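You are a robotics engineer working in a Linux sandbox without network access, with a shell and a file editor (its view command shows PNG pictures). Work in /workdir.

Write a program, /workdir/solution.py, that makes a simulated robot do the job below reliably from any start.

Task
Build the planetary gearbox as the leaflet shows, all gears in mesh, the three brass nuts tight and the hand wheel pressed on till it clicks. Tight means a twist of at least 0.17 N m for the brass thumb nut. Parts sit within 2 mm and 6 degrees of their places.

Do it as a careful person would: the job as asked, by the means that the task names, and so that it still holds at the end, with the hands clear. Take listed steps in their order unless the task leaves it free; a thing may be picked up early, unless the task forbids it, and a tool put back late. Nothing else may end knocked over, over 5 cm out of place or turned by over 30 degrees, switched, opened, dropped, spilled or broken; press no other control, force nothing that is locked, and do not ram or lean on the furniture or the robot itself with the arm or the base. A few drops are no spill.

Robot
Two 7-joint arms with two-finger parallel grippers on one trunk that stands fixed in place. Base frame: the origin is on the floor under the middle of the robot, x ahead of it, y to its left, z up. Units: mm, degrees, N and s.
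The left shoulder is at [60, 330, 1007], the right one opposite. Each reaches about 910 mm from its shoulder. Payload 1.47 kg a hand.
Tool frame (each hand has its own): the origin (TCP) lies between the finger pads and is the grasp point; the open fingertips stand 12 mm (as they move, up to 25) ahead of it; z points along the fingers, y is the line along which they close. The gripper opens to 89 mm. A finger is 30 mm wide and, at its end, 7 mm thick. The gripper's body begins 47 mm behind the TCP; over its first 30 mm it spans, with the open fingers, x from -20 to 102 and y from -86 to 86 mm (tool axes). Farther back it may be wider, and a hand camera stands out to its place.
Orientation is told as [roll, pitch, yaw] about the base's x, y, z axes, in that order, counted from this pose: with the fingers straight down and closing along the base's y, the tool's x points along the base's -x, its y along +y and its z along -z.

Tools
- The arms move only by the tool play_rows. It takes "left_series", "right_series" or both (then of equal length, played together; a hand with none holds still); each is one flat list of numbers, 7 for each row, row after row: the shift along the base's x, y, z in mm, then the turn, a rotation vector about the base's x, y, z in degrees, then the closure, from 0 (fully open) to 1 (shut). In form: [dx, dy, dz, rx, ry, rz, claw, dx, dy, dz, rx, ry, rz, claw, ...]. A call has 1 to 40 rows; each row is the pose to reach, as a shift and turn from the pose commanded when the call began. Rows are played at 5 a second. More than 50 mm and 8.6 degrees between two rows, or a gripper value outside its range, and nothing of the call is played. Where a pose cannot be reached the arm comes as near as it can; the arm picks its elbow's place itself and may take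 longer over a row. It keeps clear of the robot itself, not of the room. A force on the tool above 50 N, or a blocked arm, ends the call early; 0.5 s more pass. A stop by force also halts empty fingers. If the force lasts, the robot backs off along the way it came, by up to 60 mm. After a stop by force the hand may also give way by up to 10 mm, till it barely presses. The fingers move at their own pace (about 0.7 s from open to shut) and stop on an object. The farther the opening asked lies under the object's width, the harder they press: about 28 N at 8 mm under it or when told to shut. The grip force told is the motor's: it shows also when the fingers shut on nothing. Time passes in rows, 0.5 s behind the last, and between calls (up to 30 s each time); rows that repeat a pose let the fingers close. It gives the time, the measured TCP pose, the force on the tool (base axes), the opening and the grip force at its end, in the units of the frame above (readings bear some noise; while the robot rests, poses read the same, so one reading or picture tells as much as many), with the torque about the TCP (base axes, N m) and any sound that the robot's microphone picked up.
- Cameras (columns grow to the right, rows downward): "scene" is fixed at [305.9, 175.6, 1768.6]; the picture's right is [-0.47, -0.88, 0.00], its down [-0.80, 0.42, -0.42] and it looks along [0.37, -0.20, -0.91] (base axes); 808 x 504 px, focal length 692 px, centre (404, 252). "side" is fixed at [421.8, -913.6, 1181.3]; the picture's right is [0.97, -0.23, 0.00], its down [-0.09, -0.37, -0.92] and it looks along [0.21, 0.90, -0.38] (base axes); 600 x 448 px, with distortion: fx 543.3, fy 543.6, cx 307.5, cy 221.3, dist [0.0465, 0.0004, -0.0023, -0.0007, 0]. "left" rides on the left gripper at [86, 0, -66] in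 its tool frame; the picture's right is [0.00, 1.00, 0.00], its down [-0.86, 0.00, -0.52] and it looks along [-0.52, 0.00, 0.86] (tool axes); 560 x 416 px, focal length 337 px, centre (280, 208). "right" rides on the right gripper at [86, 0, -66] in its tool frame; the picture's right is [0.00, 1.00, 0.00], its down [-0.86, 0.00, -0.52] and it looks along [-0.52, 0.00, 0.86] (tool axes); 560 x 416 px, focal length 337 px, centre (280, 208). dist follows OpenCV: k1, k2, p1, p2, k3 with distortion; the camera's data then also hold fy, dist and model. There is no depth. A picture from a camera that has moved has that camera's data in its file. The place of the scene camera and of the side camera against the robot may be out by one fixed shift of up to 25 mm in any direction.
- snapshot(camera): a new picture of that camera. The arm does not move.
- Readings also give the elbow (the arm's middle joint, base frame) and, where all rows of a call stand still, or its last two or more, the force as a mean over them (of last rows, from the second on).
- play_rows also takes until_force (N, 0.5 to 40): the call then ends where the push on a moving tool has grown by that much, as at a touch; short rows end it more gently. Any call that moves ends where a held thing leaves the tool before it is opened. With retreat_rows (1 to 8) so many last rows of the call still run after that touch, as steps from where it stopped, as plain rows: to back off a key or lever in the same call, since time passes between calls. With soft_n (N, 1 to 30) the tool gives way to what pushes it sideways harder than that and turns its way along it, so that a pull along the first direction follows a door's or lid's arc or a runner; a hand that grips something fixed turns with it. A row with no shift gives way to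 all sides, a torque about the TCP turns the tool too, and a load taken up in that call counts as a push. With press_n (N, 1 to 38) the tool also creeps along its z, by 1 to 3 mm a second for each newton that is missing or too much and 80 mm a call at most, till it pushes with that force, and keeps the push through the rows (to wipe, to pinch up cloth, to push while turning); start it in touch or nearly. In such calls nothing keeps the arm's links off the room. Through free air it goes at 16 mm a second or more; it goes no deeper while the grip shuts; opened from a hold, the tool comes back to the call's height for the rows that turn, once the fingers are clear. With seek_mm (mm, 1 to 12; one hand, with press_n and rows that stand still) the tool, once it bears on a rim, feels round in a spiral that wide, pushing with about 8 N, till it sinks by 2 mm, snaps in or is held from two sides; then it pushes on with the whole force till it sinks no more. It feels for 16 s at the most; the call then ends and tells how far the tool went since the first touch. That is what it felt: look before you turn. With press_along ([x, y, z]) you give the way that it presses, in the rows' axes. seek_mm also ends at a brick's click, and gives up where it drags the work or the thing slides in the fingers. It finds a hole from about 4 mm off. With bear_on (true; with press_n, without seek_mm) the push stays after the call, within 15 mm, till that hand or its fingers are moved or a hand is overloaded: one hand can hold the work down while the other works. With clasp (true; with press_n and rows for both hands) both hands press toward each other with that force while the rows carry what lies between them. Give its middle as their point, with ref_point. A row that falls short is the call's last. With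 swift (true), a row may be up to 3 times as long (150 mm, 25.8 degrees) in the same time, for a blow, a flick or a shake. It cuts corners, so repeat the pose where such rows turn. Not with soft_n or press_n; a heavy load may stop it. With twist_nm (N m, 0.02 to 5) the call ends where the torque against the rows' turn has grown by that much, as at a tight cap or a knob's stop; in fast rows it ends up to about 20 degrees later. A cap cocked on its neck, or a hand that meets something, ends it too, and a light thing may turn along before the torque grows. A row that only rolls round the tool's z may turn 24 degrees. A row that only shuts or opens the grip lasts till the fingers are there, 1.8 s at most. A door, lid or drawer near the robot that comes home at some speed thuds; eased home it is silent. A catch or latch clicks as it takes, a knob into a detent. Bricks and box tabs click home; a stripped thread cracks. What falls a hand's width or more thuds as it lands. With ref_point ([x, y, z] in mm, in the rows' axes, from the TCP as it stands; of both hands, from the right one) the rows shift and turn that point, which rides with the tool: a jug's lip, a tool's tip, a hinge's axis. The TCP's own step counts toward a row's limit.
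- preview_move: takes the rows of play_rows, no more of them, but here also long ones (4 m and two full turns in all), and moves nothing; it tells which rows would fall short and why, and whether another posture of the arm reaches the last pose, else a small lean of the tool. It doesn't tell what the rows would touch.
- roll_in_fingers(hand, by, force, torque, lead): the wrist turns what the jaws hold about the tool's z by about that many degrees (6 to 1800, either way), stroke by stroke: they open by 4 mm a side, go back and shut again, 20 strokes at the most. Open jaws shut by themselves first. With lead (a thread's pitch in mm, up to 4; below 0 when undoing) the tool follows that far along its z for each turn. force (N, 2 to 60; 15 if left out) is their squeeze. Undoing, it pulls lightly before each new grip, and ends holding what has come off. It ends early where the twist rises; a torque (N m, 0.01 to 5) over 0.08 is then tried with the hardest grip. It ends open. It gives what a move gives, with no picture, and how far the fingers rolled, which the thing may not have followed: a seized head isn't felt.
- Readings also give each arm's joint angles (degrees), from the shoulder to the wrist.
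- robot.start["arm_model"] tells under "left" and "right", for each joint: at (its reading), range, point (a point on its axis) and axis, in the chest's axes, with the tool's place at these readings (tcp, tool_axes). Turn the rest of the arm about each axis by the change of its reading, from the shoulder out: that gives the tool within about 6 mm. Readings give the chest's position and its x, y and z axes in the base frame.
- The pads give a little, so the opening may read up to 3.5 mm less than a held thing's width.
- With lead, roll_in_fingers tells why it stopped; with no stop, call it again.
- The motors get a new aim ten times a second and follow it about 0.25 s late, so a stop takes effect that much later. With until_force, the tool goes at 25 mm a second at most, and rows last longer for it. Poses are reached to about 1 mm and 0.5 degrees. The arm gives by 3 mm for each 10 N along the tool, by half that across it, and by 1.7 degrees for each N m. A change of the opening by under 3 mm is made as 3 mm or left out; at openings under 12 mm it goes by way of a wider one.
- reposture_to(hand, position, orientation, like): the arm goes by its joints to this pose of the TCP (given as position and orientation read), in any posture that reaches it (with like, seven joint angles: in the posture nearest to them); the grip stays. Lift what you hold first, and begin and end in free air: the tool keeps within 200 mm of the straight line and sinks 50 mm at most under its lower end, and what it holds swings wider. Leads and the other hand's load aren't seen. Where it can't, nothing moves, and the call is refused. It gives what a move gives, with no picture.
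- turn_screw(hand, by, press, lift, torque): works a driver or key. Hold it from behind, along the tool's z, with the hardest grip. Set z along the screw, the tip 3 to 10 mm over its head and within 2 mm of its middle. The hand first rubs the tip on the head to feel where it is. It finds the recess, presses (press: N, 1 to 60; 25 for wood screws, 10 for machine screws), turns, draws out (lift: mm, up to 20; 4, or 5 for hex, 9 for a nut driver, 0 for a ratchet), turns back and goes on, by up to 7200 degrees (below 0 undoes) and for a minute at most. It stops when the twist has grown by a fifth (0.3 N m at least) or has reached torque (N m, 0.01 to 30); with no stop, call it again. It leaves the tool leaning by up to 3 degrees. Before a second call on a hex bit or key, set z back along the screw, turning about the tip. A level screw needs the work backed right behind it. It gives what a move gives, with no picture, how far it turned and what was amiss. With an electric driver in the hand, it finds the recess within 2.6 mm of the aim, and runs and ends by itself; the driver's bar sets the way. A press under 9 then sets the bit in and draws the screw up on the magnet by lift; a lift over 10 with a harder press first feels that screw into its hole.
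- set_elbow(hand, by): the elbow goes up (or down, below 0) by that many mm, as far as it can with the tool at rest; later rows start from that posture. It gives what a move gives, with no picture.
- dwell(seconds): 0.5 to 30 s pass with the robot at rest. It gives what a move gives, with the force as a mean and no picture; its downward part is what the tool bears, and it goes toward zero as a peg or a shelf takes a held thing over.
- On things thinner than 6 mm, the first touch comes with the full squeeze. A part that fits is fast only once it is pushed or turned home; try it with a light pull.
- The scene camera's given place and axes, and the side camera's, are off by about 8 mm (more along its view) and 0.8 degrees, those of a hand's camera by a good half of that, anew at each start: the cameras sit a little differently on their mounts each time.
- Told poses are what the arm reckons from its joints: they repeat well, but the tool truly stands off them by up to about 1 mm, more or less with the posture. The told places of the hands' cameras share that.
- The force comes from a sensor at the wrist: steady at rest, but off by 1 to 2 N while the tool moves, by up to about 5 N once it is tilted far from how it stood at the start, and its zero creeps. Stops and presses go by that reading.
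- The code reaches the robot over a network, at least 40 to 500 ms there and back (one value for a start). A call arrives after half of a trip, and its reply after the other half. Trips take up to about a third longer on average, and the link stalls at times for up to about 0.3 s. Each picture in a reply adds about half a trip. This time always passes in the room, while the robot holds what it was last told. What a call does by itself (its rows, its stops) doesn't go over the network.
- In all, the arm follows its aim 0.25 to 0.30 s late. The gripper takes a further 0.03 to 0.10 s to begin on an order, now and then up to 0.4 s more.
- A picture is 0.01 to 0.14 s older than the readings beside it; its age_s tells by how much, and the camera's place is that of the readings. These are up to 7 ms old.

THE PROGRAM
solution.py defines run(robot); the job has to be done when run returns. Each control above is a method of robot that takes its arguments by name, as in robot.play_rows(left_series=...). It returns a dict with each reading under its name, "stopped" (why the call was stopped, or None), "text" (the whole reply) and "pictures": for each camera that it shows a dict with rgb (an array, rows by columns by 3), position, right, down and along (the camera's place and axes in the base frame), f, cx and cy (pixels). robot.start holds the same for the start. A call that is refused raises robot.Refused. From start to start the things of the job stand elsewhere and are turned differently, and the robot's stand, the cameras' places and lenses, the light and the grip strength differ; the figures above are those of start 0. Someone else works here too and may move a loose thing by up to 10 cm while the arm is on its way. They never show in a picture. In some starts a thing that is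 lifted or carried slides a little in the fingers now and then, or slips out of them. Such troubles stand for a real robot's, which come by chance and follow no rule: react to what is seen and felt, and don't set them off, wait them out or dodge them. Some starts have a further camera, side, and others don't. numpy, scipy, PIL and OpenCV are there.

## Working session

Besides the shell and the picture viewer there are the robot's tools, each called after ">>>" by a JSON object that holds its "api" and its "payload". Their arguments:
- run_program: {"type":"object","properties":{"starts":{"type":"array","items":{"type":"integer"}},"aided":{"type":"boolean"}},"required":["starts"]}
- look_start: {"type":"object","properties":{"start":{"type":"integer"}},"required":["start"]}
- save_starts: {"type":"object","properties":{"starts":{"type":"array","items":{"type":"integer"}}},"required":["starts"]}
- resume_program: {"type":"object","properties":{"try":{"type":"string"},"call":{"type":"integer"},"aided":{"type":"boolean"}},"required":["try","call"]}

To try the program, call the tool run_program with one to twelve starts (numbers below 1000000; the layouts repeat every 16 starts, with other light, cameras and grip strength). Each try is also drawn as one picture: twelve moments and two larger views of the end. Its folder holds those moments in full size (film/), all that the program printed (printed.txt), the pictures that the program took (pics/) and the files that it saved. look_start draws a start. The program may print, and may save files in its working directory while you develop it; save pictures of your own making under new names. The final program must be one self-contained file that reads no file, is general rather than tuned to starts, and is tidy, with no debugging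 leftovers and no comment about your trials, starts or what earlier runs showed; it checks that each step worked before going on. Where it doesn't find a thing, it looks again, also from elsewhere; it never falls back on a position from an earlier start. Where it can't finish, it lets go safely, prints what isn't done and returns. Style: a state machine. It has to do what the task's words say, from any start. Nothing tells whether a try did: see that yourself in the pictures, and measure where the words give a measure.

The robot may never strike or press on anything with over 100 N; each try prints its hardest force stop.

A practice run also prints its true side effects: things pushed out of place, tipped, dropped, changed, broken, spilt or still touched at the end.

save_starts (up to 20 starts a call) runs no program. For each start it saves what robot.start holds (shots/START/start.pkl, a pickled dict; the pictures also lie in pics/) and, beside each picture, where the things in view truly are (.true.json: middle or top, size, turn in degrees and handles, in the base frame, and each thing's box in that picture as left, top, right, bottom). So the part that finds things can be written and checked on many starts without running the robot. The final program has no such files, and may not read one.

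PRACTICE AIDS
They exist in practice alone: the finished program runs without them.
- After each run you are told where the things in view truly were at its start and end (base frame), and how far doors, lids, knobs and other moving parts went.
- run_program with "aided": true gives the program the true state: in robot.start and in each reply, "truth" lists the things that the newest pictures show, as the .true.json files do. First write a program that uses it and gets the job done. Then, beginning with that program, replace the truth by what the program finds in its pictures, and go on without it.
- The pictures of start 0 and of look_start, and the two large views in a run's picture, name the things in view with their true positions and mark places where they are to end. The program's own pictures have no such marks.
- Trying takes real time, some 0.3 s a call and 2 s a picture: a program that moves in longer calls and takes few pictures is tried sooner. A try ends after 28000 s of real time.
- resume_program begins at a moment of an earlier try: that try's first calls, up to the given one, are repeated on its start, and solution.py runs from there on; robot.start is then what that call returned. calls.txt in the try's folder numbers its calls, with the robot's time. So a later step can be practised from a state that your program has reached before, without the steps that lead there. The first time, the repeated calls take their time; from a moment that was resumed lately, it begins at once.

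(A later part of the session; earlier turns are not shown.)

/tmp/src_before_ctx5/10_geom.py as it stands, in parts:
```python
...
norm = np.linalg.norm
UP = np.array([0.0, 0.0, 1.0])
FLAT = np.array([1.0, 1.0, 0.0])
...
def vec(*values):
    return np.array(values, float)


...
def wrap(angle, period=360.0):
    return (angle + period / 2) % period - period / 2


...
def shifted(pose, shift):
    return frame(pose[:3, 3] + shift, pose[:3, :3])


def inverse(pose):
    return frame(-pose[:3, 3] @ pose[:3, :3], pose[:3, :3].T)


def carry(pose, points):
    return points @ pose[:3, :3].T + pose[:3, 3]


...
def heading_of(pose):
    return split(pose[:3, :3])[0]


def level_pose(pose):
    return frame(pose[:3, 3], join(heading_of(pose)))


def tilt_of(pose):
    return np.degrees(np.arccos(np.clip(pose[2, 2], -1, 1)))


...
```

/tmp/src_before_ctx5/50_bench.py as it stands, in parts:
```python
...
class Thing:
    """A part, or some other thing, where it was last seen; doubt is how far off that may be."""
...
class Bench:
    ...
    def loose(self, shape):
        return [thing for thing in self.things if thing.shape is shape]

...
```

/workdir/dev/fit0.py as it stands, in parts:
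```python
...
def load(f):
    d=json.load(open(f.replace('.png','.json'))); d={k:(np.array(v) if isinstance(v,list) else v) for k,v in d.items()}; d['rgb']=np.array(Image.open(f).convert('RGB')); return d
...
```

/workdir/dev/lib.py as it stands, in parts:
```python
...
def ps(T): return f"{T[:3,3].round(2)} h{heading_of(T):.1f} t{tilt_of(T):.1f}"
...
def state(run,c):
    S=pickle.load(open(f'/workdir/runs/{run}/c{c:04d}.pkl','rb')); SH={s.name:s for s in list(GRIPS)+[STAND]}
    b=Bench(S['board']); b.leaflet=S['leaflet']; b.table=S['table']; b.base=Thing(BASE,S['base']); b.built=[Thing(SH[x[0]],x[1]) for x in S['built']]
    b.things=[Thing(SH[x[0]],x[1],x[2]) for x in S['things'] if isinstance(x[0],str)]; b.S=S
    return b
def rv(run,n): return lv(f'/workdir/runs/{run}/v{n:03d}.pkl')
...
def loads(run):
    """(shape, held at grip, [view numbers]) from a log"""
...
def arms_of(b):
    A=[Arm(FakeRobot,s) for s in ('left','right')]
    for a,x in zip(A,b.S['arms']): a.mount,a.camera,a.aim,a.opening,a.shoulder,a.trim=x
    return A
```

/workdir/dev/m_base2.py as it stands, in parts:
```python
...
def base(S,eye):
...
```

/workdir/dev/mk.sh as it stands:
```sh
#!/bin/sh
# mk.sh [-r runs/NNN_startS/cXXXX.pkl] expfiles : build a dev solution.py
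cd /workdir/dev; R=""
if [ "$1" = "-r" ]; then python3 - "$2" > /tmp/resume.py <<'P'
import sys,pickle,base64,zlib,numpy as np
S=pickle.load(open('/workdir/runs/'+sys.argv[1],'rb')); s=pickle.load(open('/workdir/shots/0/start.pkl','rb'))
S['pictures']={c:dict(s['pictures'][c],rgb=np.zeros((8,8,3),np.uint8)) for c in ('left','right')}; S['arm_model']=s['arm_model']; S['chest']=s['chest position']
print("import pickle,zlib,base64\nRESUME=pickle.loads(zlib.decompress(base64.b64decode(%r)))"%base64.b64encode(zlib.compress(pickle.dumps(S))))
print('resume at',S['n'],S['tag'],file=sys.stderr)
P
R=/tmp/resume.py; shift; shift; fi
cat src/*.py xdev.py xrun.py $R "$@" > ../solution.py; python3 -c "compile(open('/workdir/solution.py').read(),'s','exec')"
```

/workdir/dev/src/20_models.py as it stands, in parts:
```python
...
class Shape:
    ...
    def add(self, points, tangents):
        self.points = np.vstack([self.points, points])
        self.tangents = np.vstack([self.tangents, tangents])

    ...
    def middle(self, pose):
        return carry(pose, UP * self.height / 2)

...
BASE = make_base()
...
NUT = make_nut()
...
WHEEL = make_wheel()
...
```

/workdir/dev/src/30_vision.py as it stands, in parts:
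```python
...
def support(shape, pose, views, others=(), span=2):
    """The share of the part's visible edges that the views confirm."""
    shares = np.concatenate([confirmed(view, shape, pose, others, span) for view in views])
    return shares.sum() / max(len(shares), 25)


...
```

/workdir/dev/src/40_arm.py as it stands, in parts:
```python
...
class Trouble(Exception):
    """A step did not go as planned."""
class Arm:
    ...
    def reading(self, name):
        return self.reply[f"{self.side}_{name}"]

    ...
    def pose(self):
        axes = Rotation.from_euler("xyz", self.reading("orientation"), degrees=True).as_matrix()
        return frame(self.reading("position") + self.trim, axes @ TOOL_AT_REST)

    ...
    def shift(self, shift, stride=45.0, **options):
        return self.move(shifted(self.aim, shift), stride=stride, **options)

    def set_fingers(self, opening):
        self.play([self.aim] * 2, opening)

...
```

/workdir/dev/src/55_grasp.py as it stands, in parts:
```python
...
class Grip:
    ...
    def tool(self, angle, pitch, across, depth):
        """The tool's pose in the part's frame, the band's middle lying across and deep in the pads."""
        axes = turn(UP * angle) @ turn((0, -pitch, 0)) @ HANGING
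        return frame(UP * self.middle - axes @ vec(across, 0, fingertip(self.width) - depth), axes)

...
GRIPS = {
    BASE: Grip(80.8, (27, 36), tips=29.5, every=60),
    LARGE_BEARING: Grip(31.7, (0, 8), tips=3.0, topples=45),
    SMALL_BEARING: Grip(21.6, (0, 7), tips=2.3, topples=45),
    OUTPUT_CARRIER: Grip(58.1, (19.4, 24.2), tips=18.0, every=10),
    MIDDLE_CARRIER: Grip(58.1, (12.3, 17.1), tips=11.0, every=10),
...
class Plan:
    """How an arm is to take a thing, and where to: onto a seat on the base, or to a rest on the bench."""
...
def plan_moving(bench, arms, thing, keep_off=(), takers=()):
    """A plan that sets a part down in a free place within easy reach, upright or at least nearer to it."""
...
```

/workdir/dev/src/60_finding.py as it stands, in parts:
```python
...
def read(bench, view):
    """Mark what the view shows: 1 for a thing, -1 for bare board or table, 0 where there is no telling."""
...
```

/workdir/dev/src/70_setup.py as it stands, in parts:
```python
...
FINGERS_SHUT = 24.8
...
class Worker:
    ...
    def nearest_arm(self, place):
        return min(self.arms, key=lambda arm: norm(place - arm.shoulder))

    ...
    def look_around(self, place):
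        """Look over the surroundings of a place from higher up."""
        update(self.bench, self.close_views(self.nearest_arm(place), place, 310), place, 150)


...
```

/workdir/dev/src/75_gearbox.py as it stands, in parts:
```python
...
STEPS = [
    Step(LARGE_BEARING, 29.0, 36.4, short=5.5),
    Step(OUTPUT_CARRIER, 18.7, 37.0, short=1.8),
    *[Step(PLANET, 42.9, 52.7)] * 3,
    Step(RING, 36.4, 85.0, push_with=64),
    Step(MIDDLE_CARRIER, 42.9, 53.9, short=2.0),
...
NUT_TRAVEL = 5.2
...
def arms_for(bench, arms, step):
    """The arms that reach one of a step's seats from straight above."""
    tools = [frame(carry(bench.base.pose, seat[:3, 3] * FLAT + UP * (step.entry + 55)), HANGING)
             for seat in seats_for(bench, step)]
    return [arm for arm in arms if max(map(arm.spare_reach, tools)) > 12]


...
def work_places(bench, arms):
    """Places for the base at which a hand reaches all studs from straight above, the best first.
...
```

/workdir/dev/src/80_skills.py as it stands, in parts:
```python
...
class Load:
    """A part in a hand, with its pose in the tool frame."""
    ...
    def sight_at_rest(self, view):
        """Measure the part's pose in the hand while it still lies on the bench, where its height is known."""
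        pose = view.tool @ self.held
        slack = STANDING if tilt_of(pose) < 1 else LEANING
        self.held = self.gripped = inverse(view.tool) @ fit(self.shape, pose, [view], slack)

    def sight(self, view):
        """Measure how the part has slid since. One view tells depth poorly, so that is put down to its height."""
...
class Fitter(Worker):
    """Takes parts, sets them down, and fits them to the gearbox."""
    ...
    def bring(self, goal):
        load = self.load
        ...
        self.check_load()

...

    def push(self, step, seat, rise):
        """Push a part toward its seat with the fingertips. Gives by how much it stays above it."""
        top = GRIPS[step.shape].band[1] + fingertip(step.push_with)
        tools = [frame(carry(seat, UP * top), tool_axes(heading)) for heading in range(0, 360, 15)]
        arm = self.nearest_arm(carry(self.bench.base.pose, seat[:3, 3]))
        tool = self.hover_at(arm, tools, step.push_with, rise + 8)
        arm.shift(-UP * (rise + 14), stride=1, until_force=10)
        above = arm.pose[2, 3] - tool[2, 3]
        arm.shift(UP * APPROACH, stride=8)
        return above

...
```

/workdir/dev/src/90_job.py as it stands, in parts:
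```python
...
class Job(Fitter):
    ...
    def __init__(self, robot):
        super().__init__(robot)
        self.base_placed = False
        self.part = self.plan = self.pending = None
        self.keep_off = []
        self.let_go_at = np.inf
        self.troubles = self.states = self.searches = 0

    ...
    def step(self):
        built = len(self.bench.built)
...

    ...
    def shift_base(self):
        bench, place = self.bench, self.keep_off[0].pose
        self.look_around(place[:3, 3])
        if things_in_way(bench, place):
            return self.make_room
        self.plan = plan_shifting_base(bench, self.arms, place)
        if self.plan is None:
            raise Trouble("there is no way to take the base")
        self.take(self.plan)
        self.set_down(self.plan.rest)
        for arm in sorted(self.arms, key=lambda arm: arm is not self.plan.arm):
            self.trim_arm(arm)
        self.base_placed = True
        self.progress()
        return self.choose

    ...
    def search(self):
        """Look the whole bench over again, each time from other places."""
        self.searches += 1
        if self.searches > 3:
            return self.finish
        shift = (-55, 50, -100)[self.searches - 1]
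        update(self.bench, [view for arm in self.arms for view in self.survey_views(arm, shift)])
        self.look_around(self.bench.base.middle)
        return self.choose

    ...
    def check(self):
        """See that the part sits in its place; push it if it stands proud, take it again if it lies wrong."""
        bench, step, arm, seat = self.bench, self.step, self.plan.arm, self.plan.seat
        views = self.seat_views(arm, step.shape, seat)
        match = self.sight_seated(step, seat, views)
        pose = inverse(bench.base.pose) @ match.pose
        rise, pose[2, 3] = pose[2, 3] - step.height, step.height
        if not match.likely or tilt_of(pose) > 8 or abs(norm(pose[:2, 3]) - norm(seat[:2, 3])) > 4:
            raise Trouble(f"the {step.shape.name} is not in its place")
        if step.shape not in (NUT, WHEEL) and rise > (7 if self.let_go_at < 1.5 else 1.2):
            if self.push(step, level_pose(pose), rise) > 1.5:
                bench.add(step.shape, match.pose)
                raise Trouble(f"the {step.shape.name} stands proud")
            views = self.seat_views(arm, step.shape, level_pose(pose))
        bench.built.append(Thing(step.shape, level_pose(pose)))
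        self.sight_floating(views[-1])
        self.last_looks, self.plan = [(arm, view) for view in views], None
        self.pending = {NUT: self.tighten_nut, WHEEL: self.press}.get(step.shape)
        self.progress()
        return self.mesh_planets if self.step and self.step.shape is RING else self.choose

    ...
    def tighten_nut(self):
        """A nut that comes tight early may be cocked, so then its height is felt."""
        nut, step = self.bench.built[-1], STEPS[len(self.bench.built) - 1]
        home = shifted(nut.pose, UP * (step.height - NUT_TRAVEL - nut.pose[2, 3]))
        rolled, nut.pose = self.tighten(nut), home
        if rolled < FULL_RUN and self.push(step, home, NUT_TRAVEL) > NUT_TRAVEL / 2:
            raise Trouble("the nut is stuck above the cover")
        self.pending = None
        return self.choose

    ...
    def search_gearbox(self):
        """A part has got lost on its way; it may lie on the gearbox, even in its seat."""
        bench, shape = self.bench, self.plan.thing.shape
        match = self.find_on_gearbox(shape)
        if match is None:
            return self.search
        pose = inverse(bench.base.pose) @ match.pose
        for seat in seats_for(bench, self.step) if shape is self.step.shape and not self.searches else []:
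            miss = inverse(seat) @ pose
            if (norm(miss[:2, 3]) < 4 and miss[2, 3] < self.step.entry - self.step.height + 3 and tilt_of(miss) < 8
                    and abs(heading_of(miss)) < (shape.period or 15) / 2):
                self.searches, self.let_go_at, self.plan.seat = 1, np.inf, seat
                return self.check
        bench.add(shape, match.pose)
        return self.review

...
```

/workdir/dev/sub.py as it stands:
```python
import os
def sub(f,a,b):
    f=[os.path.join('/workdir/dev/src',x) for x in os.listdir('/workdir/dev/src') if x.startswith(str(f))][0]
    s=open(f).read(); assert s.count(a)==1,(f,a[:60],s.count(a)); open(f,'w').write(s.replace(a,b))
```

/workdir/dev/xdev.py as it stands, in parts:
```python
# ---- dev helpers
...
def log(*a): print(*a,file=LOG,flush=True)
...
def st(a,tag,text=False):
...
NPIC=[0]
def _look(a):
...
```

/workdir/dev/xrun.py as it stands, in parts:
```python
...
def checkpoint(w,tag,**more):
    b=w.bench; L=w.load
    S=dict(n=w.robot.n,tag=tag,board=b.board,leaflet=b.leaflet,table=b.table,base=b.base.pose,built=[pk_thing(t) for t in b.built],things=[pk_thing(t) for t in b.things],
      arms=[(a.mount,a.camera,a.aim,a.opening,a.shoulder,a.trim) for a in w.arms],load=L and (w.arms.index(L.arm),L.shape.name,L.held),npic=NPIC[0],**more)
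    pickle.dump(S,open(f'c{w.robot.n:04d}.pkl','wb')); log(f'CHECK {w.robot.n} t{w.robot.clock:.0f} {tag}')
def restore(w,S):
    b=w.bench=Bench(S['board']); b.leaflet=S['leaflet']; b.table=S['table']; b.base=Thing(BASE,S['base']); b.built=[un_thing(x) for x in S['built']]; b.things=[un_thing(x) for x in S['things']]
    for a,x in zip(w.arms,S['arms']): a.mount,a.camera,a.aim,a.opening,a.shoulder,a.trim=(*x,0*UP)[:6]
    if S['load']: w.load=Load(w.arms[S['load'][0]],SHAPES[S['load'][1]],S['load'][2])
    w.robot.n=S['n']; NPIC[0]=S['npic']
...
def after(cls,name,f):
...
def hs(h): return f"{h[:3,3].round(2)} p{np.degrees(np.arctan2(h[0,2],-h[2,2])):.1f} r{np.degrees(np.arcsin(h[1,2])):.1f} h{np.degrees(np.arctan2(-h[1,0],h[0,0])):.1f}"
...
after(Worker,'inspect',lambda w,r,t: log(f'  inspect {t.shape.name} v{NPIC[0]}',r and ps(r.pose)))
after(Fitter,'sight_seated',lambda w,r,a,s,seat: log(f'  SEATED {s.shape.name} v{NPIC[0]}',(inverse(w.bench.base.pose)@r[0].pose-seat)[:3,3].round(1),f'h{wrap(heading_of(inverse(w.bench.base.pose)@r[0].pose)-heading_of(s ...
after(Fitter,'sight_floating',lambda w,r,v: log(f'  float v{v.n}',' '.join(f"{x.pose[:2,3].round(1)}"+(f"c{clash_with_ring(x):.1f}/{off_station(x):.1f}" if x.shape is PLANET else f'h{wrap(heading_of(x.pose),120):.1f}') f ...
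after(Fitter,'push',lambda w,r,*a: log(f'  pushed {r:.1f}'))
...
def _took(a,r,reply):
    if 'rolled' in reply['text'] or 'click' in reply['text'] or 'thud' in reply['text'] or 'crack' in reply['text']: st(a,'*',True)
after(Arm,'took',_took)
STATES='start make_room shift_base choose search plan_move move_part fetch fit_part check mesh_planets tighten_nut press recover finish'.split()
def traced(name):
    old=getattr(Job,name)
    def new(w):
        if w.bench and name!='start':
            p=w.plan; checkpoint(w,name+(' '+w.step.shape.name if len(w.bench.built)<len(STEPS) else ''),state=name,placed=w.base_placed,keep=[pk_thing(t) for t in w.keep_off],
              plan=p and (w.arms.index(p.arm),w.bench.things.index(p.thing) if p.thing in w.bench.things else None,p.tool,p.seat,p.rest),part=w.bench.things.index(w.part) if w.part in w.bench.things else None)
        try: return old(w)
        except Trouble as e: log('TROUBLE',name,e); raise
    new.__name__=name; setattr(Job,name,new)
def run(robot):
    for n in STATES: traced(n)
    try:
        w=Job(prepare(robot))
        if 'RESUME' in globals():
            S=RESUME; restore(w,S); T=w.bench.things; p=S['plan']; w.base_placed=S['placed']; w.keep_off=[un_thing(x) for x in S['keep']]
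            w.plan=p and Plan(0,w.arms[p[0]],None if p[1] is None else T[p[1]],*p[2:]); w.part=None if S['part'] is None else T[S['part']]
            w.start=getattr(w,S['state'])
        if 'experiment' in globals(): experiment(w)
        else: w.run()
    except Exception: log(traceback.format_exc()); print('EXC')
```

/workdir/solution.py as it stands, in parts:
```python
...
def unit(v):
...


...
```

```bash
cd /workdir/dev; python3 - <<'E'
from sub import sub
sub(90,'''        self.look_around(self.bench.base.middle)
        return self.choose''','''        self.look_around(self.bench.base.middle)
        return self.review''')
sub(90,'''        self.base_placed = True
''','''        self.base_placed, self.plan = True, None
''')
sub(90,"        self.base_placed = False\n","        self.base_placed = self.checked_again = False\n")
sub(90,'''        self.keep_off = []

    def start''','''        self.keep_off, self.checked_again = [], False

    def start''')
sub(90,"if shape is self.step.shape and not self.searches else []:","if shape is self.step.shape and not self.checked_again else []:")
sub(90,"self.searches, self.let_go_at, self.plan.seat = 1, np.inf, seat","self.checked_again, self.let_go_at, self.plan.seat = True, np.inf, seat")
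sub(90,"            if self.push(step, level_pose(pose), rise) > 1.5:","            if all(self.push(step, level_pose(pose), rise, force) > 1.5 for force in (10, 20)):")
sub(90,"self.push(step, home, NUT_TRAVEL) >","self.push(step, home, NUT_TRAVEL, 5) >")
sub(80,"def push(self, step, seat, rise):","def push(self, step, seat, rise, force):")
sub(80,"arm.shift(-UP * (rise + 14), stride=1, until_force=10)","arm.shift(-UP * (rise + 10 + force / 2), stride=1, until_force=force)")
s=open('xrun.py').read()
s=s.replace("a.shoulder,a.trim) for a in w.arms]","a.shoulder,a.trim,a.clarity) for a in w.arms]").replace("a.shoulder,a.trim=(*x,0*UP)[:6]","a.shoulder,a.trim,a.clarity=(*x,1.0)[:7]")
a=s.index("after(Fitter,'sight_seated'"); b=s.index("after(Fitter,'sight_floating'")
s=s[:a]+'''after(Fitter,'sight_seated',lambda w,r,s,seat,V: log(f'  SEATED {s.shape.name} v{NPIC[0]}',(inverse(w.bench.base.pose)@r.pose-seat)[:3,3].round(1),f'h{wrap(heading_of(inverse(w.bench.base.pose)@r.pose)-heading_of(seat)):.1f} t{tilt_of(r.pose):.1f} s{r.support:.2f} f{r.fill:.2f} d{r.discord:.1f}'))
after(Load,'sight_at_rest',lambda L,r,v: log(f'  held0 v{v.n}',hs(L.held),f'{support(L.shape,v.tool@L.held,[v]):.2f}'))
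after(Fitter,'find_on_gearbox',lambda w,r,s: log(f'  ONBOX {s.name} v{NPIC[0]}',r and (ps(inverse(w.bench.base.pose)@r.pose),round(r.support,2),round(r.fill,2))))
after(Fitter,'bring',lambda w,r,g: norm(w.load.arm.force)>(3.5 if w.load.shape is not BASE else 99) and st(w.load.arm,'!brought'))
after(Fitter,'tighten',lambda w,r,n: log(f'  TIGHT {r}'))
after(Worker,'calibrate_hand',lambda w,r,a: log(f'  clarity {a.side} {a.clarity:.2f} level {w.bench.level:.2f}'))
def _second_touch(w,r,wheel):
    a=w.nearest_arm(w.bench.base.middle); a.shift(-UP*25); a.shift(-UP*30,stride=1,until_force=4); st(a,f'WHEEL foot {a.pose[2,3]-FINGERS_SHUT-WHEEL.height-w.bench.level:.1f}'); a.shift(UP*40,stride=8)
after(Fitter,'press_wheel',_second_touch)
'''+s[b:]
s=s.replace("""    if 'rolled' in reply['text'] or 'click' in reply['text'] or 'thud' in reply['text'] or 'crack' in reply['text']: st(a,'*',True)""","""    if 'fingers rolled' in reply or 'heard' in reply: st(a,'*')""")
s=s.replace("press recover finish'","press recover search_gearbox review finish'")
s=s.replace("""        try: return old(w)
        except Trouble as e: log('TROUBLE',name,e); raise""","""        if w.robot.clock>CAP[0] and name!='finish': log('CAP'); return w.finish
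        try: return old(w)
        except Trouble as e: log('TROUBLE',name,e,[round(a.reading('joint angles')[2]) for a in w.arms]); raise
        except (ValueError,w.robot.Refused) as e: log('TROUBLE!',name,traceback.format_exc()); raise""")
s=s.replace("def traced(name):","CAP=[3200]\ndef traced(name):")
s=s.replace("            w.start=getattr(w,S['state'])","            w.start=getattr(w,S['state']); w.pending=w.start if S['state'] in ('tighten_nut','press') else None")
s=s.replace("w.plan=p and Plan(0,w.arms[p[0]],None if p[1] is None else T[p[1]],*p[2:])","w.plan=p and Plan(0,w.arms[p[0]],Thing(w.step.shape,np.eye(4)) if p[1] is None else T[p[1]],*p[2:])")
open('xrun.py','w').write(s)
s=open('lib.py').read().replace("a.shoulder,a.trim=x","a.shoulder,a.trim,a.clarity=(*x,1.0)[:7]"); open('lib.py','w').write(s)
E
grep -n "^CHECK" ../runs/019_start3/log.txt | sed -n '8,40p' | cut -d: -f2 | tr '\n' ';'; echo; ./py <<'E'
# offline check of the in-hand sight on logged views
for run in ('019_start3','019_start12'):
  for sh,h,N in loads(run):
    if len(N)<2: continue
    class A: pose=np.eye(4)
    L=Load(A,sh,h); v=rv(run,N[0]); t=time.time(); L.sight_at_rest(v); o=[L.held[[0,2],3].round(1)]
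    for n in N[1:]:
        try: L.sight(rv(run,n)); o.append(L.held[[0,2],3].round(1))
        except Trouble as e: o.append(str(e)[-25:])
    print(sh.name[:8],h[[0,2],3].round(1),*o,f'{(time.time()-t)/len(N):.1f}s')
E
```

```text
CHECK 102 t252 plan_move output carrier;CHECK 102 t252 move_part output carrier;CHECK 112 t278 choose output carrier;CHECK 116 t285 fetch output carrier;CHECK 122 t304 fit_part output carrier;CHECK 133 t330 check output carrier;CHECK 137 t335 choose planet;CHECK 143 t351 fetch planet;CHECK 150 t377 fit_part planet;CHECK 157 t391 check planet;CHECK 167 t411 choose planet;CHECK 172 t425 fetch planet;CHECK 178 t439 fit_part planet;CHECK 188 t463 check planet;CHECK 200 t494 choose planet;CHECK 204 t503 fetch planet;CHECK 210 t518 fit_part planet;CHECK 221 t543 check planet;CHECK 225 t548 mesh_planets ring;CHECK 255 t610 choose ring;CHECK 261 t626 plan_move ring;CHECK 261 t626 move_part ring;CHECK 271 t646 choose ring;CHECK 275 t652 fetch ring;CHECK 281 t669 fit_part ring;CHECK 289 t692 check ring;CHECK 293 t697 choose middle carrier;CHECK 298 t714 fetch middle carrier;CHECK 304 t730 fit_part middle carrier;CHECK 312 t750 check middle carrier;CHECK 321 t769 choose planet;CHECK 326 t782 fetch planet;CHECK 332 t795 fit_part planet;
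large be [ 0.  26.7] [ 0.3 26.8] [ 0.1 27.1] [ 0.1 27.1] [ 0.1 27.1] 0.2s
output c [-0.4 38.9] [-0.6 38.9] [-0.6 38.8] [-0.6 38.9] [-0.6 38.6] 0.1s
planet [ 0.4 28.9] [ 0.1 29. ] [ 0.1 29.4] [ 0.1 29.1] 0.1s
planet [ 0.5 29.1] [ 0.4 29.2] [ 0.4 27.3] [ 0.4 27.1] [ 0.4 27.3] 0.1s
planet [-11.7  28.9] [-11.9  28.8] [-11.5  26.9] [-11.5  27. ] [-11.4  26.7] 0.1s
ring [ 5.3 19.9] [ 5.4 19.9] [ 5.5 19.6] [ 5.3 19.8] 0.2s
middle c [-0.3 32.8] [ 0.  32.9] [-0.  33.3] [-0.1 33.1] 0.1s
planet [ 0.6 28.4] [ 1.  28.5] [ 1.  28.4] [ 0.9 28.2] [ 0.9 28.2] 0.1s
planet [ 0.4 28.4] [ 0.6 28.5] [ 0.6 29.1] [ 0.6 29. ] 0.1s
planet [-0.6 29.2] [-2.3 29.1] [-2.1 25.6] [-2.1 25.2] 0.1s
ring [-6.6 20.2] [-6.  20.2] [-5.9 19.7] [-5.7 20. ] [-6.  19.7] 0.2s
input su [-0.5 49.1] [-0.7 49.1] [-0.7 49.5] [-0.7 49. ] [-0.7 48.9] 0.1s
cover [-1.7 33. ] [-0.9 33.1] [-0.6 32.4] [-0.7 32.9] [-0.6 32.9] 0.2s
small be [ 0.  26.8] [-0.4 26.8] [-0.4 27.1] [-0.4 27.6] [-0.4 26.9] 0.1s
nut [ 0.2 30.2] [-0.2 30.2] [ 0.1 30. ] [ 0.1 30.1] 0.1s
nut [ 0.1 30.6] [-0.9 30.6] [-0.9 30.3] [-0.9 30.7] 0.1s
nut [ 0.2 30.2] [-0.1 30.2] [-0.1 30.4] [-0.1 30. ] [-0.1 30. ] 0.1s
spacer [-0.6 29.7] [-1.1 29.7] [-1.1 30.3] [-1.1 29.4] [-1.1 29.8] 0.1s
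hand whe [-7.2 32. ] [-7.9 32.4] [-7.9 32.9] [-8.2 32.4] [-8.3 32.8] 0.1s
large be [ 0.1 28.1] [-0.4 28.1] [-0.4 28.1] [-0.4 28.2] [-0.4 28.3] 0.1s
output c [-2.8 39.8] [-2.8 39.6] [-2.6 39.1] [-2.6 38.8] 0.1s
planet [ 0.2 29.5] [-0.1 29.5] [-0.  30.1] [-0.1 30. ] [-0.1 29.9] 0.1s
planet [-9.4 29.6] [-9.4 29.8] [-9.4 25.9] [-9.9 26.1] [-9.9 26. ] 0.1s
planet [ 0.3 29.4] [ 0.4 29.4] [ 0.4 29.1] [ 0.4 28.8] 0.1s
ring [-10.5  21.9] [-10.6  21.9] [-10.3  22.2] [-10.4  22.1] 0.2s
middle c [ 0.9 33.7] [ 0.5 33.7] [ 0.7 33.2] [ 0.8 33.2] 0.1s
planet [ 0.2 28.2] [ 0.2 28.2] [ 0.2 28.9] [ 0.2 28.5] [ 0.2 28.4] 0.1s
planet [ 0.3 28.8] [-0.2 28.8] [-0.2 29. ] [-0.2 29.1] 0.1s
planet [ 0.  28.8] [ 0.2 28.8] [ 0.2 28.2] [ 0.2 28.2] 0.1s
ring [ 4.4 21.1] [ 4.4 21.2] [ 4.5 21.4] [ 4.4 21.1] 0.2s
input su [ 0.8 49.2] [ 0.8 49.3] [ 0.8 49.1] [ 0.8 49.1] 0.1s
cover [-5.4 33.2] [-5.8 32.6] [-5.8 32.7] [-5.9 32.9] 0.2s
small be [ 0.1 26.8] [ 0.5 26.8] [ 0.5 26. ] [ 0.4 26.5] [ 0.4 25.9] 0.1s
nut [-0.3 30.8] [-1.  30.8] [-1.1 29.9] [-1.1 30.3] 0.1s
nut [-0.1 30.6] [-0.  30.5] [-0.  29.7] [ 0.  29.5] 0.1s
nut [ 0.1 30.4] [-0.2 30.5] [-0.4 29.9] 0.1s
nut [-0.1 31. ] [-0.1 31.1] [-0.1 29.7] [-0.3 29.7] 0.1s
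spacer [ 0.1 29.2] [-0.7 29.2] [-0.7 29.4] 0.1s
spacer [-0.8 29.1] [-1.4 29.1] [-1.4 28.7] [-1.4 29.1] [-1.4 29.4] 0.1s
spacer [-0.1 29.4] [-1.6 29.4] [-1.6 29.4] [-1.7 29.6] [-1.6 29.3] 0.1s
spacer [-0.4 28.8] [-1.  28.8] [-1.  28.4] [-1.  28.6] [-0.4 28.9] 0.1s
spacer [-0.6 29.1] [-1.5 29.1] [-1.  29.3] 0.1s
spacer [ 0.1 28.9] [-1.1 28.9] [-1.2 29.2] [-1.1 29.2] [-1.1 28.9] 0.1s
spacer [ 0.5 28.4] [ 0.1 28.4] [ 0.2 29.9] [ 0.6 28.6] [ 0.6 28.7] 0.1s
spacer [ 0.1 29.5] [-0.9 29.5] [-0.3 30. ] [-0.3 29.8] [-0.3 30.1] 0.1s
```

```bash
cd /workdir/dev; python3 -m pyflakes --version 2>&1 | head -1; cat t_plan.py | head -40; ./py <<'E'
for run in ('019_start0','019_start3','019_start10','019_start12','019_start13'):
    cs=sorted(glob.glob(f'/workdir/runs/{run}/c0*.pkl')); b=state(run,int(cs[0][-8:-4])); A=arms_of(b); t=time.time()
    P=work_places(b,A); print(run,b.base.pose[:2,3].round(),len(P),P[0][0][:2,3].round(),[(x.shape.name,x.middle[:2].round()) for x in P[0][1]],f'{time.time()-t:.1f}s')
cs=sorted(glob.glob(f'/workdir/runs/019_start13/c0*.pkl')); b=state('019_start13',int(cs[-12][-8:-4])); A=arms_of(b); print(b.S['tag'],b.base.pose[:3,3],[p.shape.name for p in b.built])
st=[s for s in STEPS if s.shape is NUT][0]; T=arms_for(b,A,st); print([a.side for a in T])
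for n in b.loose(NUT):
    p=plan_moving(b,A,n,[],T); print(n.middle,p and (p.arm.side,p.rest[:3,3],tilt_of(p.rest)))
E
```

```text
python3.13: No module named pyflakes
from lib import *
SH={s.name:s for s in list(GRIPS)+[STAND]}
class FR:
    def __init__(s,i): s.start=pickle.load(open(f'/workdir/shots/{i}/start.pkl','rb'))
def bench_of(s):
    B,L,P,F=pickle.load(open(f'/workdir/dev/found{s}.pkl','rb')); b=Bench(B); b.leaflet=L; b.base=Thing(BASE,P)
    b.table=np.array([[510-B[0,3],-BOARD_HALF[1]-150],[BOARD_HALF[0]+110,BOARD_HALF[1]+150]])
    b.things=[Thing(SH[n],p) for n,p,d in F if n in SH and p[0,3]<890]
    return b,[Arm(FR(s),x) for x in ('left','right')]
def desc(p):
    h=inverse(p.tool)@p.thing.pose
    return f"{p.arm.side[0]}{np.degrees(np.arctan2(h[0,2],-h[2,2])):.0f}"
def moved(b,p):
    T=p.rest@inverse(p.tool)@p.thing.pose; t=tilt_of(T); sh=p.thing.shape
    if t<GRIPS[sh].topples+1: T=frame(sh.middle(T),join(heading_of(T)))
    else: T=frame(T[:3,3],join(heading_of(T),unit(swing_to(T[:3,2]))*(40 if t<70 else 90)))
    p.thing.pose=shifted(T,UP*(float(b.floor(sh.middle(T)))-sh.lowest(T))); return f"{desc(p)}>{t:.0f}"
if __name__=='__main__':
  for s in map(int,sys.argv[1:]):
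    b,arms=bench_of(s); out=[]; t0=time.time()
    place,crowd=work_places(b,arms)[0]; out.append(f"{place[:2,3].round()}")
    for t in crowd:
        p=plan_moving(b,arms,t,[Thing(BASE,place)]); out.append('clr '+t.shape.name[:4]+(' FAIL' if not p else moved(b,p)))
    p=plan_shifting_base(b,arms,place); out.append('base '+(desc(p) if p else 'FAIL')); b.base.pose=place
    for st in STEPS:
        c=sorted(b.loose(st.shape),key=lambda t:norm(t.middle-b.base.middle)); o=st.shape.name[:2]+st.shape.name.split()[-1][:2]+':'
        if not c: b.built.append(Thing(st.shape,seats_for(b,st)[0])); out.append(o+'none'); continue
        t=c[0]
        for k in range(5):
            p=plan_fitting(b,arms,t,st)
            if p: o+=p.arm.side[0]+(f"t{tilt_of(t.pose):.0f}" if tilt_of(t.pose)>3 else ''); break
            q=plan_moving(b,arms,t)
            if not q: break
            o+=moved(b,q)+','
        if not p: o+=f'FAIL{t.middle.round()}t{tilt_of(t.pose):.0f}'
        b.things.remove(t); b.built.append(Thing(st.shape,p.seat if p else seats_for(b,st)[0])); out.append(o)
    print(s,f'{time.time()-t0:.0f}s',' '.join(out),flush=True)
019_start0 [716. -69.] 768 [618. -23.] [('input sun', array([603., -23.]))] 0.8s
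019_start3 [ 715. -120.] 804 [623. -68.] [] 0.8s
019_start10 [715.  29.] 782 [616.  16.] [('small bearing', array([540., -21.])), ('input sun', array([625.,  90.]))] 0.8s
019_start12 [716. -71.] 788 [628. -25.] [('planet', array([595., -91.]))] 0.8s
019_start13 [716.  30.] 772 [640.  65.] [('large bearing', array([600., 115.])), ('spacer', array([619.,  -9.]))] 0.7s
move_part nut [632.96  85.06 755.02] ['ring', 'ring', 'cover', 'nut', 'nut']
['left']
[ 709.72 -236.05  761.  ] ('right', array([600.21, -80.83, 784.57]), np.float64(180.0))
```

```bash
cd /workdir/dev; cat > exp8.py <<'E'
# dev: let go of parts over the gearbox on purpose, to exercise the recovery
_lu=Fitter.line_up; DROPPED=set(); RND=np.random.default_rng(int(time.time())%1000)
def _line_up(w,mouth,over):
    k=len(w.bench.built)
    if k in DROP and k not in DROPPED:
        DROPPED.add(k); a=w.load.arm
        goal=shifted(a.aim,(carry(w.bench.base.pose,vec(*DROP[k],0))-w.load.pose[:3,3])*FLAT+UP*12)
        w.bring(goal); a.set_fingers(GRIPS[w.load.shape].opening); log('  DROP',w.load.shape.name,DROP[k]); raise Trouble('dropped on purpose')
    return _lu(w,mouth,over)
Fitter.line_up=_line_up
E
echo "DROP={14:(27,-24),17:(-26,2)}" > /tmp/d.py; ./mk.sh -r 019_start3/c0523.pkl exp8.py /tmp/d.py
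```

```text
resume at 523 check small bearing
```

>>> {"api": "resume_program", "payload": {"try": "019_start3", "call": 523}}

```text
start 3: the program ran to its end; ended at 2185 s after 264 calls; force stops 0; side effects: none; picture: runs/020_start3/film.png
truly, at the start (base frame, mm): gearbox base middle [715.0, -120.0, 796.0], turned -90.0 degrees; large bearing middle [680.0, -256.0, 758.0], turned -137.0 degrees; output carrier middle [806.0, -285.0, 771.0], turned -134.0 degrees; middle carrier middle [722.0, -487.0, 754.0], turned 69.0 degrees; planet gear middle [755.0, 227.0, 745.0], turned 114.0 degrees; planet gear middle [702.0, 102.0, 759.0], turned -59.0 degrees; planet gear middle [811.0, -187.0, 759.0], turned 142.0 degrees; planet gear middle [615.0, 230.0, 745.0], turned 68.0 degrees; planet gear middle [549.0, 243.0, 745.0], turned -55.0 degrees; planet gear middle [604.0, 30.0, 759.0], turned -5.0 degrees; ring gear middle [783.0, 142.0, 763.0], turned -90.0 degrees; ring gear middle [783.0, 17.0, 763.0], turned -90.0 degrees; input sun gear middle [617.0, -273.0, 778.0], turned -147.0 degrees; gearbox cover middle [785.0, -378.0, 761.0], turned -90.0 degrees; small bearing middle [532.0, -267.0, 743.0], turned 144.0 degrees; shaft spacer middle [531.0, -308.0, 745.0], turned 31.0 degrees
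truly, at the end (base frame, mm): gearbox base middle [624.0, -68.0, 796.0], turned -90.0 degrees; large bearing middle [624.0, -67.0, 787.0], turned -146.0 degrees; output carrier middle [624.0, -67.0, 790.0], turned 1.0 degrees; middle carrier middle [624.0, -66.0, 811.0], turned 120.0 degrees; planet gear middle [646.0, -67.0, 820.0], turned 163.0 degrees; planet gear middle [613.0, -48.0, 802.0], turned -104.0 degrees; planet gear middle [646.0, -67.0, 802.0], turned 134.0 degrees; planet gear middle [613.0, -48.0, 820.0], turned 48.0 degrees; planet gear middle [614.0, -85.0, 820.0], turned -138.0 degrees; planet gear middle [614.0, -86.0, 802.0], turned -13.0 degrees; ring gear middle [630.0, -67.0, 818.0], turned -90.0 degrees; ring gear middle [631.0, -67.0, 799.0], turned -89.0 degrees; input sun gear middle [624.0, -67.0, 839.0], turned -118.0 degrees; gearbox cover middle [631.0, -67.0, 834.0], turned -90.0 degrees; small bearing middle [624.0, -67.0, 839.0], turned -179.0 degrees; shaft spacer middle [624.0, -67.0, 848.0], turned 152.0 degrees
fit_part: dropped on purpose
fit_part: dropped on purpose
fit_part: the right arm did not get through
The gearbox is built.
```

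```bash
cd /workdir; W=200 X='settled|^       |^  box|^  held ' dev/lg 020_start3 0 2000 | cut -c1-190 | head -120
```

```text
CHECK 523 t0 check small bearing
 float v170 
 SEATED small bearing v170 [-0.2 0.4 0.8] h-1.0 t2.0 s0.86 f1.00 d0.4
 float v170 
CHECK 527 t1262 choose nut
 inspect nut v172 [526.04 -109.48 739.8] h-0.0 t0.0
CHECK 531 t1270 fetch nut
 grip nut right g24.0 F[-0.1 -0.4 1.] [0.29 -0.06 30.22] p0.1 r0.5 h-165.0
 held0 v174 [-0.13 0.25 30.23] p0.1 r0.5 h-165.0 0.78
CHECK 537 t1281 fit_part nut
 DROP nut (27, -24)
TROUBLE fit_part dropped on purpose [14, 45]
CHECK 540 t1288 recover nut
CHECK 548 t1303 search_gearbox nut
 ONBOX nut v179 ('[26.23 -22.77 80.58] h6.5 t1.0', np.float64(0.81), np.float32(1.0))
CHECK 552 t1310 review nut
CHECK 552 t1310 choose nut
 inspect nut v181 [649.17 -90.74 834.14] h6.3 t0.7
CHECK 556 t1322 fetch nut
 grip nut right g24.0 F[0.2 0.1 1.3] [0.26 -0.01 30.19] p-0.3 r0.1 h45.2
 held0 v183 [0.74 -0.27 30.16] p-0.3 r0.1 h45.4 0.82
CHECK 562 t1331 fit_part nut
 !stop t1351.1 p[600. -108.6 870.02] F[-1.3 -0.2 -0.9] M[0.01, 0.04, -0.02] g23.0/24.0 touch
 !short t1356.7 p[600. -107.8 869.32] F[-4. -3.4 3.8] M[0.02, 0.09, 0.0] g23.0/24.2 
CHECK 572 t1360 check nut
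 float v187 
 SEATED nut v187 [-0.3 -0.1 1.5] h-0.0 t0.8 s0.81 f1.00 d0.3
 float v187 
CHECK 576 t1367 choose nut
CHECK 576 t1367 tighten_nut nut
 * t1439.3 p[599.5 -108.1 865.82] F[-0.1 0. 0.5] M[0.0, 0.01, -0.02] g35.5/0.0 {'fingers rolled': 1050.0, 'strokes': 7}
 * t1505.1 p[599.8 -108.5 863.12] F[-0.2 -0.1 1.] M[0.01, -0.02, -0.02] g35.5/0.1 {'fingers rolled': 754.0, 'strokes': 7}
 * t1524.4 p[599.7 -108.7 862.62] F[-0.2 0. 1.] M[-0.01, -0.01, -0.02] g35.5/0.1 the twist at the wrist rose to the torque asked for {'fingers rolled': 7.0, 'strokes': 2}
 TIGHT 1811.0
CHECK 586 t1527 choose nut
 inspect nut v190 [807.26 -89.09 753.8] h0.1 t0.0
CHECK 590 t1534 plan_move nut
CHECK 590 t1534 move_part nut
 grip nut right g23.0 F[0. 0.4 0.3] [-14.04 -0.01 30.66] p20.2 r0.1 h-16.1
 held0 v192 [-14.67 -0.03 30.41] p20.2 r0.1 h-16.1 0.62
 !stop t1551.2 p[722.5 -182.9 785.82] F[0.5 0. 0.7] M[-0.01, 0.09, -0.04] g23.0/24.3 touch
CHECK 600 t1554 choose nut
 inspect nut v194 [720.21 -182.92 753.8] h-2.4 t0.0
CHECK 604 t1560 fetch nut
 grip nut right g23.0 F[-0.3 -0.3 0.7] [-0.08 -0.02 30.62] p0.2 r0.2 h-14.7
 held0 v196 [-0.46 -0.09 30.61] p0.2 r0.2 h-14.7 0.77
CHECK 610 t1570 fit_part nut
 !stop t1596.7 p[598.8 -29.6 868.72] F[0. -0.2 0.5] M[-0.01, 0.06, -0.03] g23.0/24.1 touch
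 !short t1602.9 p[599.1 -28.3 867.92] F[-3.2 -1.1 3.] M[0.03, 0.05, -0.01] g23.0/24.2 
CHECK 624 t1606 check nut
 float v201 
 SEATED nut v201 [-0.4 0.4 -0.7] h-0.0 t1.3 s0.84 f0.95 d0.6
 float v201 
CHECK 628 t1613 choose nut
CHECK 628 t1613 tighten_nut nut
 * t1687.6 p[599.6 -28.5 866.02] F[0.1 0. 0.6] M[0.0, 0.02, -0.03] g35.8/0.1 {'fingers rolled': 1070.0, 'strokes': 7}
 * t1744.5 p[598.6 -29. 864.82] F[-0.3 0. 0.8] M[-0.01, -0.03, -0.02] g36.5/0.1 the twist at the wrist rose to the torque asked for {'fingers rolled': 587.0, 'strokes': 6}
 TIGHT 1657.0
CHECK 637 t1747 choose nut
 inspect nut v204 [639.74 -386.53 753.8] h-0.1 t0.0
CHECK 641 t1756 fetch nut
 grip nut right g23.0 F[0. -0.3 1.7] [-0.02 -0.01 30.52] p-0.1 r0.1 h0.4
 held0 v206 [-0.44 -0.19 30.52] p-0.1 r0.1 h0.4 0.79
CHECK 647 t1766 fit_part nut
 !stop t1788.0 p[668.7 -67.7 869.02] F[0.6 0. -1.3] M[-0.02, -0.01, -0.04] g23.0/24.3 touch
 !short t1794.0 p[669.2 -68.3 868.42] F[-4.9 -2.8 3.1] M[0.0, -0.13, 0.0] g23.0/24.0 
CHECK 660 t1798 check nut
 float v211 
 SEATED nut v211 [-0.5 -0.4 2.1] h0.0 t0.6 s0.84 f0.99 d0.3
 float v211 
CHECK 664 t1804 choose spacer
CHECK 664 t1804 tighten_nut spacer
 * t1879.0 p[669.2 -67.6 865.52] F[-0.4 0. 1.3] M[-0.01, -0.06, -0.02] g35.5/0.1 {'fingers rolled': 1080.0, 'strokes': 7}
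 * t1934.1 p[668.9 -67.6 863.22] F[-0.2 0.4 1.] M[-0.06, -0.04, -0.03] g36.5/0.1 the twist at the wrist rose to the torque asked for {'fingers rolled': 628.0, 'strokes': 6}
 TIGHT 1708.0
CHECK 673 t1937 choose spacer
 inspect spacer v214 [531. -307.95 739.8] h0.1 t0.0
CHECK 677 t1945 fetch spacer
 grip spacer right g14.4 F[-0.5 0.4 1.3] [-0.22 -0.01 29.22] p0.1 r0.1 h-0.2
 held0 v216 [0.11 -0.35 29.22] p0.1 r0.1 h-0.2 0.60
CHECK 683 t1958 fit_part spacer
 DROP spacer (-26, 2)
TROUBLE fit_part dropped on purpose [13, 18]
CHECK 686 t1966 recover spacer
CHECK 694 t1980 search_gearbox spacer
 ONBOX spacer v221 ('[-25.23 1.35 80.82] h28.8 t1.2', np.float64(0.82), np.float32(0.96))
CHECK 698 t1991 review spacer
CHECK 698 t1991 choose spacer
 inspect spacer v223 [599.06 -66.05 834.02] h29.3 t0.8
CHECK 702 t2002 fetch spacer
 grip spacer right g14.7 F[-0.2 0.1 1.2] [10.7 -0.02 27.39] p0.2 r0.2 h14.7
 held0 v225 [10.81 -0.2 27.39] p0.2 r0.2 h14.7 0.69
CHECK 708 t2028 fit_part spacer
 !stop t2042.5 p[618.7 -76.8 871.72] F[-0.4 0.4 1.7] M[-0.06, -0.04, -0.02] g14.7/28.1 touch
 lowered 1.7 lat [-0.1 -0.1] mouth [-0.2 0.4] 0.0 F [-0.4 0.4 1.7]
CHECK 715 t2045 check spacer
 float v229 
 SEATED spacer v229 [0. 0. 1.9] h-3.2 t1.5 s0.80 f0.91 d0.5
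 pushed -1.0
 float v232 
CHECK 729 t2074 choose hand wheel
 inspect hand wheel v234 [639.94 -449.93 743.27] h106.6 t9.9
CHECK 733 t2083 fetch hand wheel
 grip hand wheel right g45.4 F[-0.5 0.3 1.4] [-8.67 0.01 32.11] p0.0 r-0.1 h-165.0
 held0 v236 [-9.15 0.03 32.73] p1.4 r-2.2 h-164.8 0.79
CHECK 739 t2093 fit_part hand wheel
 !stop t2096.6 p[633.4 -159.8 887.02] F[-0.3 0.3 1.2] M[-0.06, -0.05, -0.03] g35.8/0.1 stopped in row 16 (right hand): the held thing left the tool 
 stopped in row 16 (right hand): the held thing left the tool; the commanded pose is now the measured one [1.2 -93.4 -17.4]
TROUBLE fit_part the right arm did not get through [13, 2]
CHECK 740 t2097 recover hand wheel
CHECK 748 t2108 review hand wheel
CHECK 748 t2108 choose hand wheel
 inspect hand wheel v241 [625.51 -189.66 753.8] h4.6 t0.0
CHECK 752 t2115 fetch hand wheel
 grip hand wheel right g45.1 F[-0.8 0.3 1.5] [-0.64 0. 32.12] p0.1 r-0.0 h14.7
 held0 v243 [-0.47 -0.25 32.01] p0.3 r-0.0 h15.6 0.62
CHECK 758 t2125 fit_part hand wheel
 lowered 0.3 lat [-0.2 0.1] mouth [-0.2 0.4] 0.0 F [-0.5 0.2 3.1]
CHECK 765 t2140 check hand wheel
 float v247 
```

```bash
cd /workdir; W=200 X='settled|^       |^  box|^  held ' dev/lg 020_start3 765 2000 | cut -c1-190
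```

```text
CHECK 765 t2140 check hand wheel
 float v247 
 SEATED hand wheel v247 [0.4 0.1 1.1] h0.5 t0.5 s0.65 f1.00 d0.3
 float v247 
CHECK 769 t2144 choose
CHECK 769 t2144 press
 !stop t2158.7 p[625.4 -67.2 900.02] F[-0.1 0.2 1.6] M[-0.02, -0.01, -0.04] g0.0/22.5 touch
 !short t2160.9 p[625.5 -67.1 899.72] F[-2.7 -1.3 16.2] M[-0.14, 0.22, -0.03] g0.0/21.7 
 !short t2163.1 p[625.3 -66.9 899.32] F[-5.3 -3. 28.7] M[-0.19, 0.36, -0.03] g0.0/21.5 
 * t2165.3 p[625.3 -67.2 898.52] F[-9.2 -4.6 40.5] M[-0.38, 0.6, -0.03] g0.0/22.2 {'heard': 'snap'}
 !short t2165.3 p[625.3 -67.2 898.52] F[-9.2 -4.6 40.5] M[-0.38, 0.6, -0.03] g0.0/22.2 {'heard': 'snap'}
 !short t2167.5 p[625.3 -67.1 898.52] F[-8.8 -4.4 39.1] M[-0.36, 0.55, -0.03] g0.0/21.6 
 !short t2169.4 p[625.4 -67.1 898.92] F[-0.2 0.5 6.] M[-0.09, 0.01, -0.03] g0.0/21.9 
 !stop t2175.5 p[624.9 -67.4 898.62] F[-0.3 0.4 1.6] M[-0.04, -0.03, -0.03] g0.0/23.0 touch
 WHEEL foot 100.5 t2175.5 p[624.9 -67.4 898.62] F[-0.3 0.4 1.6] M[-0.04, -0.03, -0.03] g0.0/23.0 touch
CHECK 783 t2177 choose
CHECK 783 t2177 finish
```

```bash
cd /workdir/dev; python3 -c "
from sub import sub
sub(80,'unit(-UP - 0.15 *','unit(-UP - 0.27 *')"; ./mk.sh; tail -3 ../solution.py
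```

```text
        if 'experiment' in globals(): experiment(w)
        else: w.run()
    except Exception: log(traceback.format_exc()); print('EXC')
```

>>> {"api": "run_program", "payload": {"starts": [33,34,36,37,38,39,40,41,42,43,46,47]}}

```text
start 33: the simulator could not run this start; take another

start 34: the simulator could not run this start; take another

start 36: the program ran to its end; ended at 2111 s after 678 calls; force stops 0; side effects: none; picture: runs/021_start36/film.png
truly, at the start (base frame, mm): gearbox base middle [715.0, -170.0, 796.0], turned -90.0 degrees; large bearing middle [600.0, -85.0, 758.0], turned -90.0 degrees; output carrier middle [557.0, -480.0, 771.0], turned 158.0 degrees; middle carrier middle [686.0, -278.0, 768.0], turned -85.0 degrees; planet gear middle [668.0, 110.0, 759.0], turned -90.0 degrees; planet gear middle [574.0, 33.0, 759.0], turned 36.0 degrees; planet gear middle [578.0, -128.0, 759.0], turned -178.0 degrees; planet gear middle [569.0, 94.0, 759.0], turned -23.0 degrees; planet gear middle [587.0, 177.0, 745.0], turned -166.0 degrees; planet gear middle [604.0, -20.0, 759.0], turned -5.0 degrees; ring gear middle [767.0, 128.0, 763.0], turned 144.0 degrees; ring gear middle [795.0, -27.0, 763.0], turned -2.0 degrees; input sun gear middle [624.0, -298.0, 778.0], turned -46.0 degrees; gearbox cover middle [794.0, -471.0, 761.0], turned 1.0 degrees; small bearing middle [636.0, -377.0, 757.0], turned -149.0 degrees; shaft spacer middle [843.0, -225.0, 759.0], turned -176.0 degrees
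truly, at the end (base frame, mm): gearbox base middle [616.0, -117.0, 796.0], turned -89.0 degrees; large bearing middle [616.0, -117.0, 787.0], turned -104.0 degrees; output carrier middle [616.0, -116.0, 790.0], turned -119.0 degrees; middle carrier middle [617.0, -116.0, 811.0], turned -119.0 degrees; planet gear middle [606.0, -98.0, 820.0], turned -135.0 degrees; planet gear middle [605.0, -98.0, 802.0], turned -46.0 degrees; planet gear middle [638.0, -116.0, 802.0], turned 135.0 degrees; planet gear middle [607.0, -135.0, 820.0], turned -44.0 degrees; planet gear middle [638.0, -116.0, 820.0], turned 166.0 degrees; planet gear middle [606.0, -135.0, 802.0], turned -14.0 degrees; ring gear middle [613.0, -122.0, 818.0], turned 151.0 degrees; ring gear middle [613.0, -111.0, 799.0], turned 31.0 degrees; input sun gear middle [617.0, -117.0, 839.0], turned -29.0 degrees; gearbox cover middle [614.0, -111.0, 834.0], turned 31.0 degrees; small bearing middle [617.0, -117.0, 839.0], turned -131.0 degrees; shaft spacer middle [617.0, -117.0, 848.0], turned -159.0 degrees
The gearbox is built.

start 37: the simulator could not run this start; take another

start 38: the simulator could not run this start; take another

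start 39: the simulator could not run this start; take another

start 40: the simulator could not run this start; take another

start 41: the simulator could not run this start; take another

start 42: the simulator could not run this start; take another

start 43: the simulator could not run this start; take another

start 46: the program did not end by itself; ended at 118 s after 48 calls; force stops 0; side effects: none; picture: runs/021_start46/film.png
truly, at the start (base frame, mm): gearbox base middle [702.0, -67.0, 796.0], turned -89.0 degrees; large bearing middle [637.0, 135.0, 758.0], turned 101.0 degrees; output carrier middle [777.0, -201.0, 773.0], turned -64.0 degrees; middle carrier middle [653.0, -193.0, 768.0], turned 75.0 degrees; planet gear middle [683.0, 204.0, 759.0], turned 103.0 degrees; planet gear middle [518.0, -98.0, 745.0], turned 104.0 degrees; planet gear middle [526.0, 25.0, 752.0], turned -54.0 degrees; planet gear middle [554.0, 230.0, 759.0], turned 160.0 degrees; planet gear middle [583.0, 296.0, 745.0], turned -162.0 degrees; planet gear middle [588.0, 81.0, 759.0], turned -4.0 degrees; ring gear middle [843.0, 237.0, 760.0], turned 57.0 degrees; ring gear middle [767.0, 71.0, 763.0], turned -89.0 degrees; input sun gear middle [860.0, -319.0, 764.0], turned 122.0 degrees; gearbox cover middle [762.0, -387.0, 761.0], turned -67.0 degrees; small bearing middle [522.0, 98.0, 743.0], turned -13.0 degrees; shaft spacer middle [660.0, 82.0, 759.0], turned -73.0 degrees
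truly, at the end (base frame, mm): gearbox base middle [702.0, -67.0, 796.0], turned -89.0 degrees; large bearing middle [637.0, 135.0, 758.0], turned 101.0 degrees; output carrier middle [777.0, -201.0, 773.0], turned -64.0 degrees; middle carrier middle [653.0, -193.0, 768.0], turned 75.0 degrees; planet gear middle [683.0, 204.0, 759.0], turned 103.0 degrees; planet gear middle [518.0, -98.0, 745.0], turned 104.0 degrees; planet gear middle [526.0, 25.0, 752.0], turned -54.0 degrees; planet gear middle [554.0, 230.0, 759.0], turned 160.0 degrees; planet gear middle [583.0, 296.0, 745.0], turned -162.0 degrees; planet gear middle [588.0, 81.0, 759.0], turned -4.0 degrees; ring gear middle [843.0, 237.0, 760.0], turned 57.0 degrees; ring gear middle [767.0, 71.0, 763.0], turned -89.0 degrees; input sun gear middle [860.0, -319.0, 764.0], turned 122.0 degrees; gearbox cover middle [762.0, -387.0, 761.0], turned -67.0 degrees; small bearing middle [522.0, 98.0, 743.0], turned -13.0 degrees; shaft spacer middle [660.0, 82.0, 759.0], turned -73.0 degrees

start 47: the simulator could not run this start; take another
```

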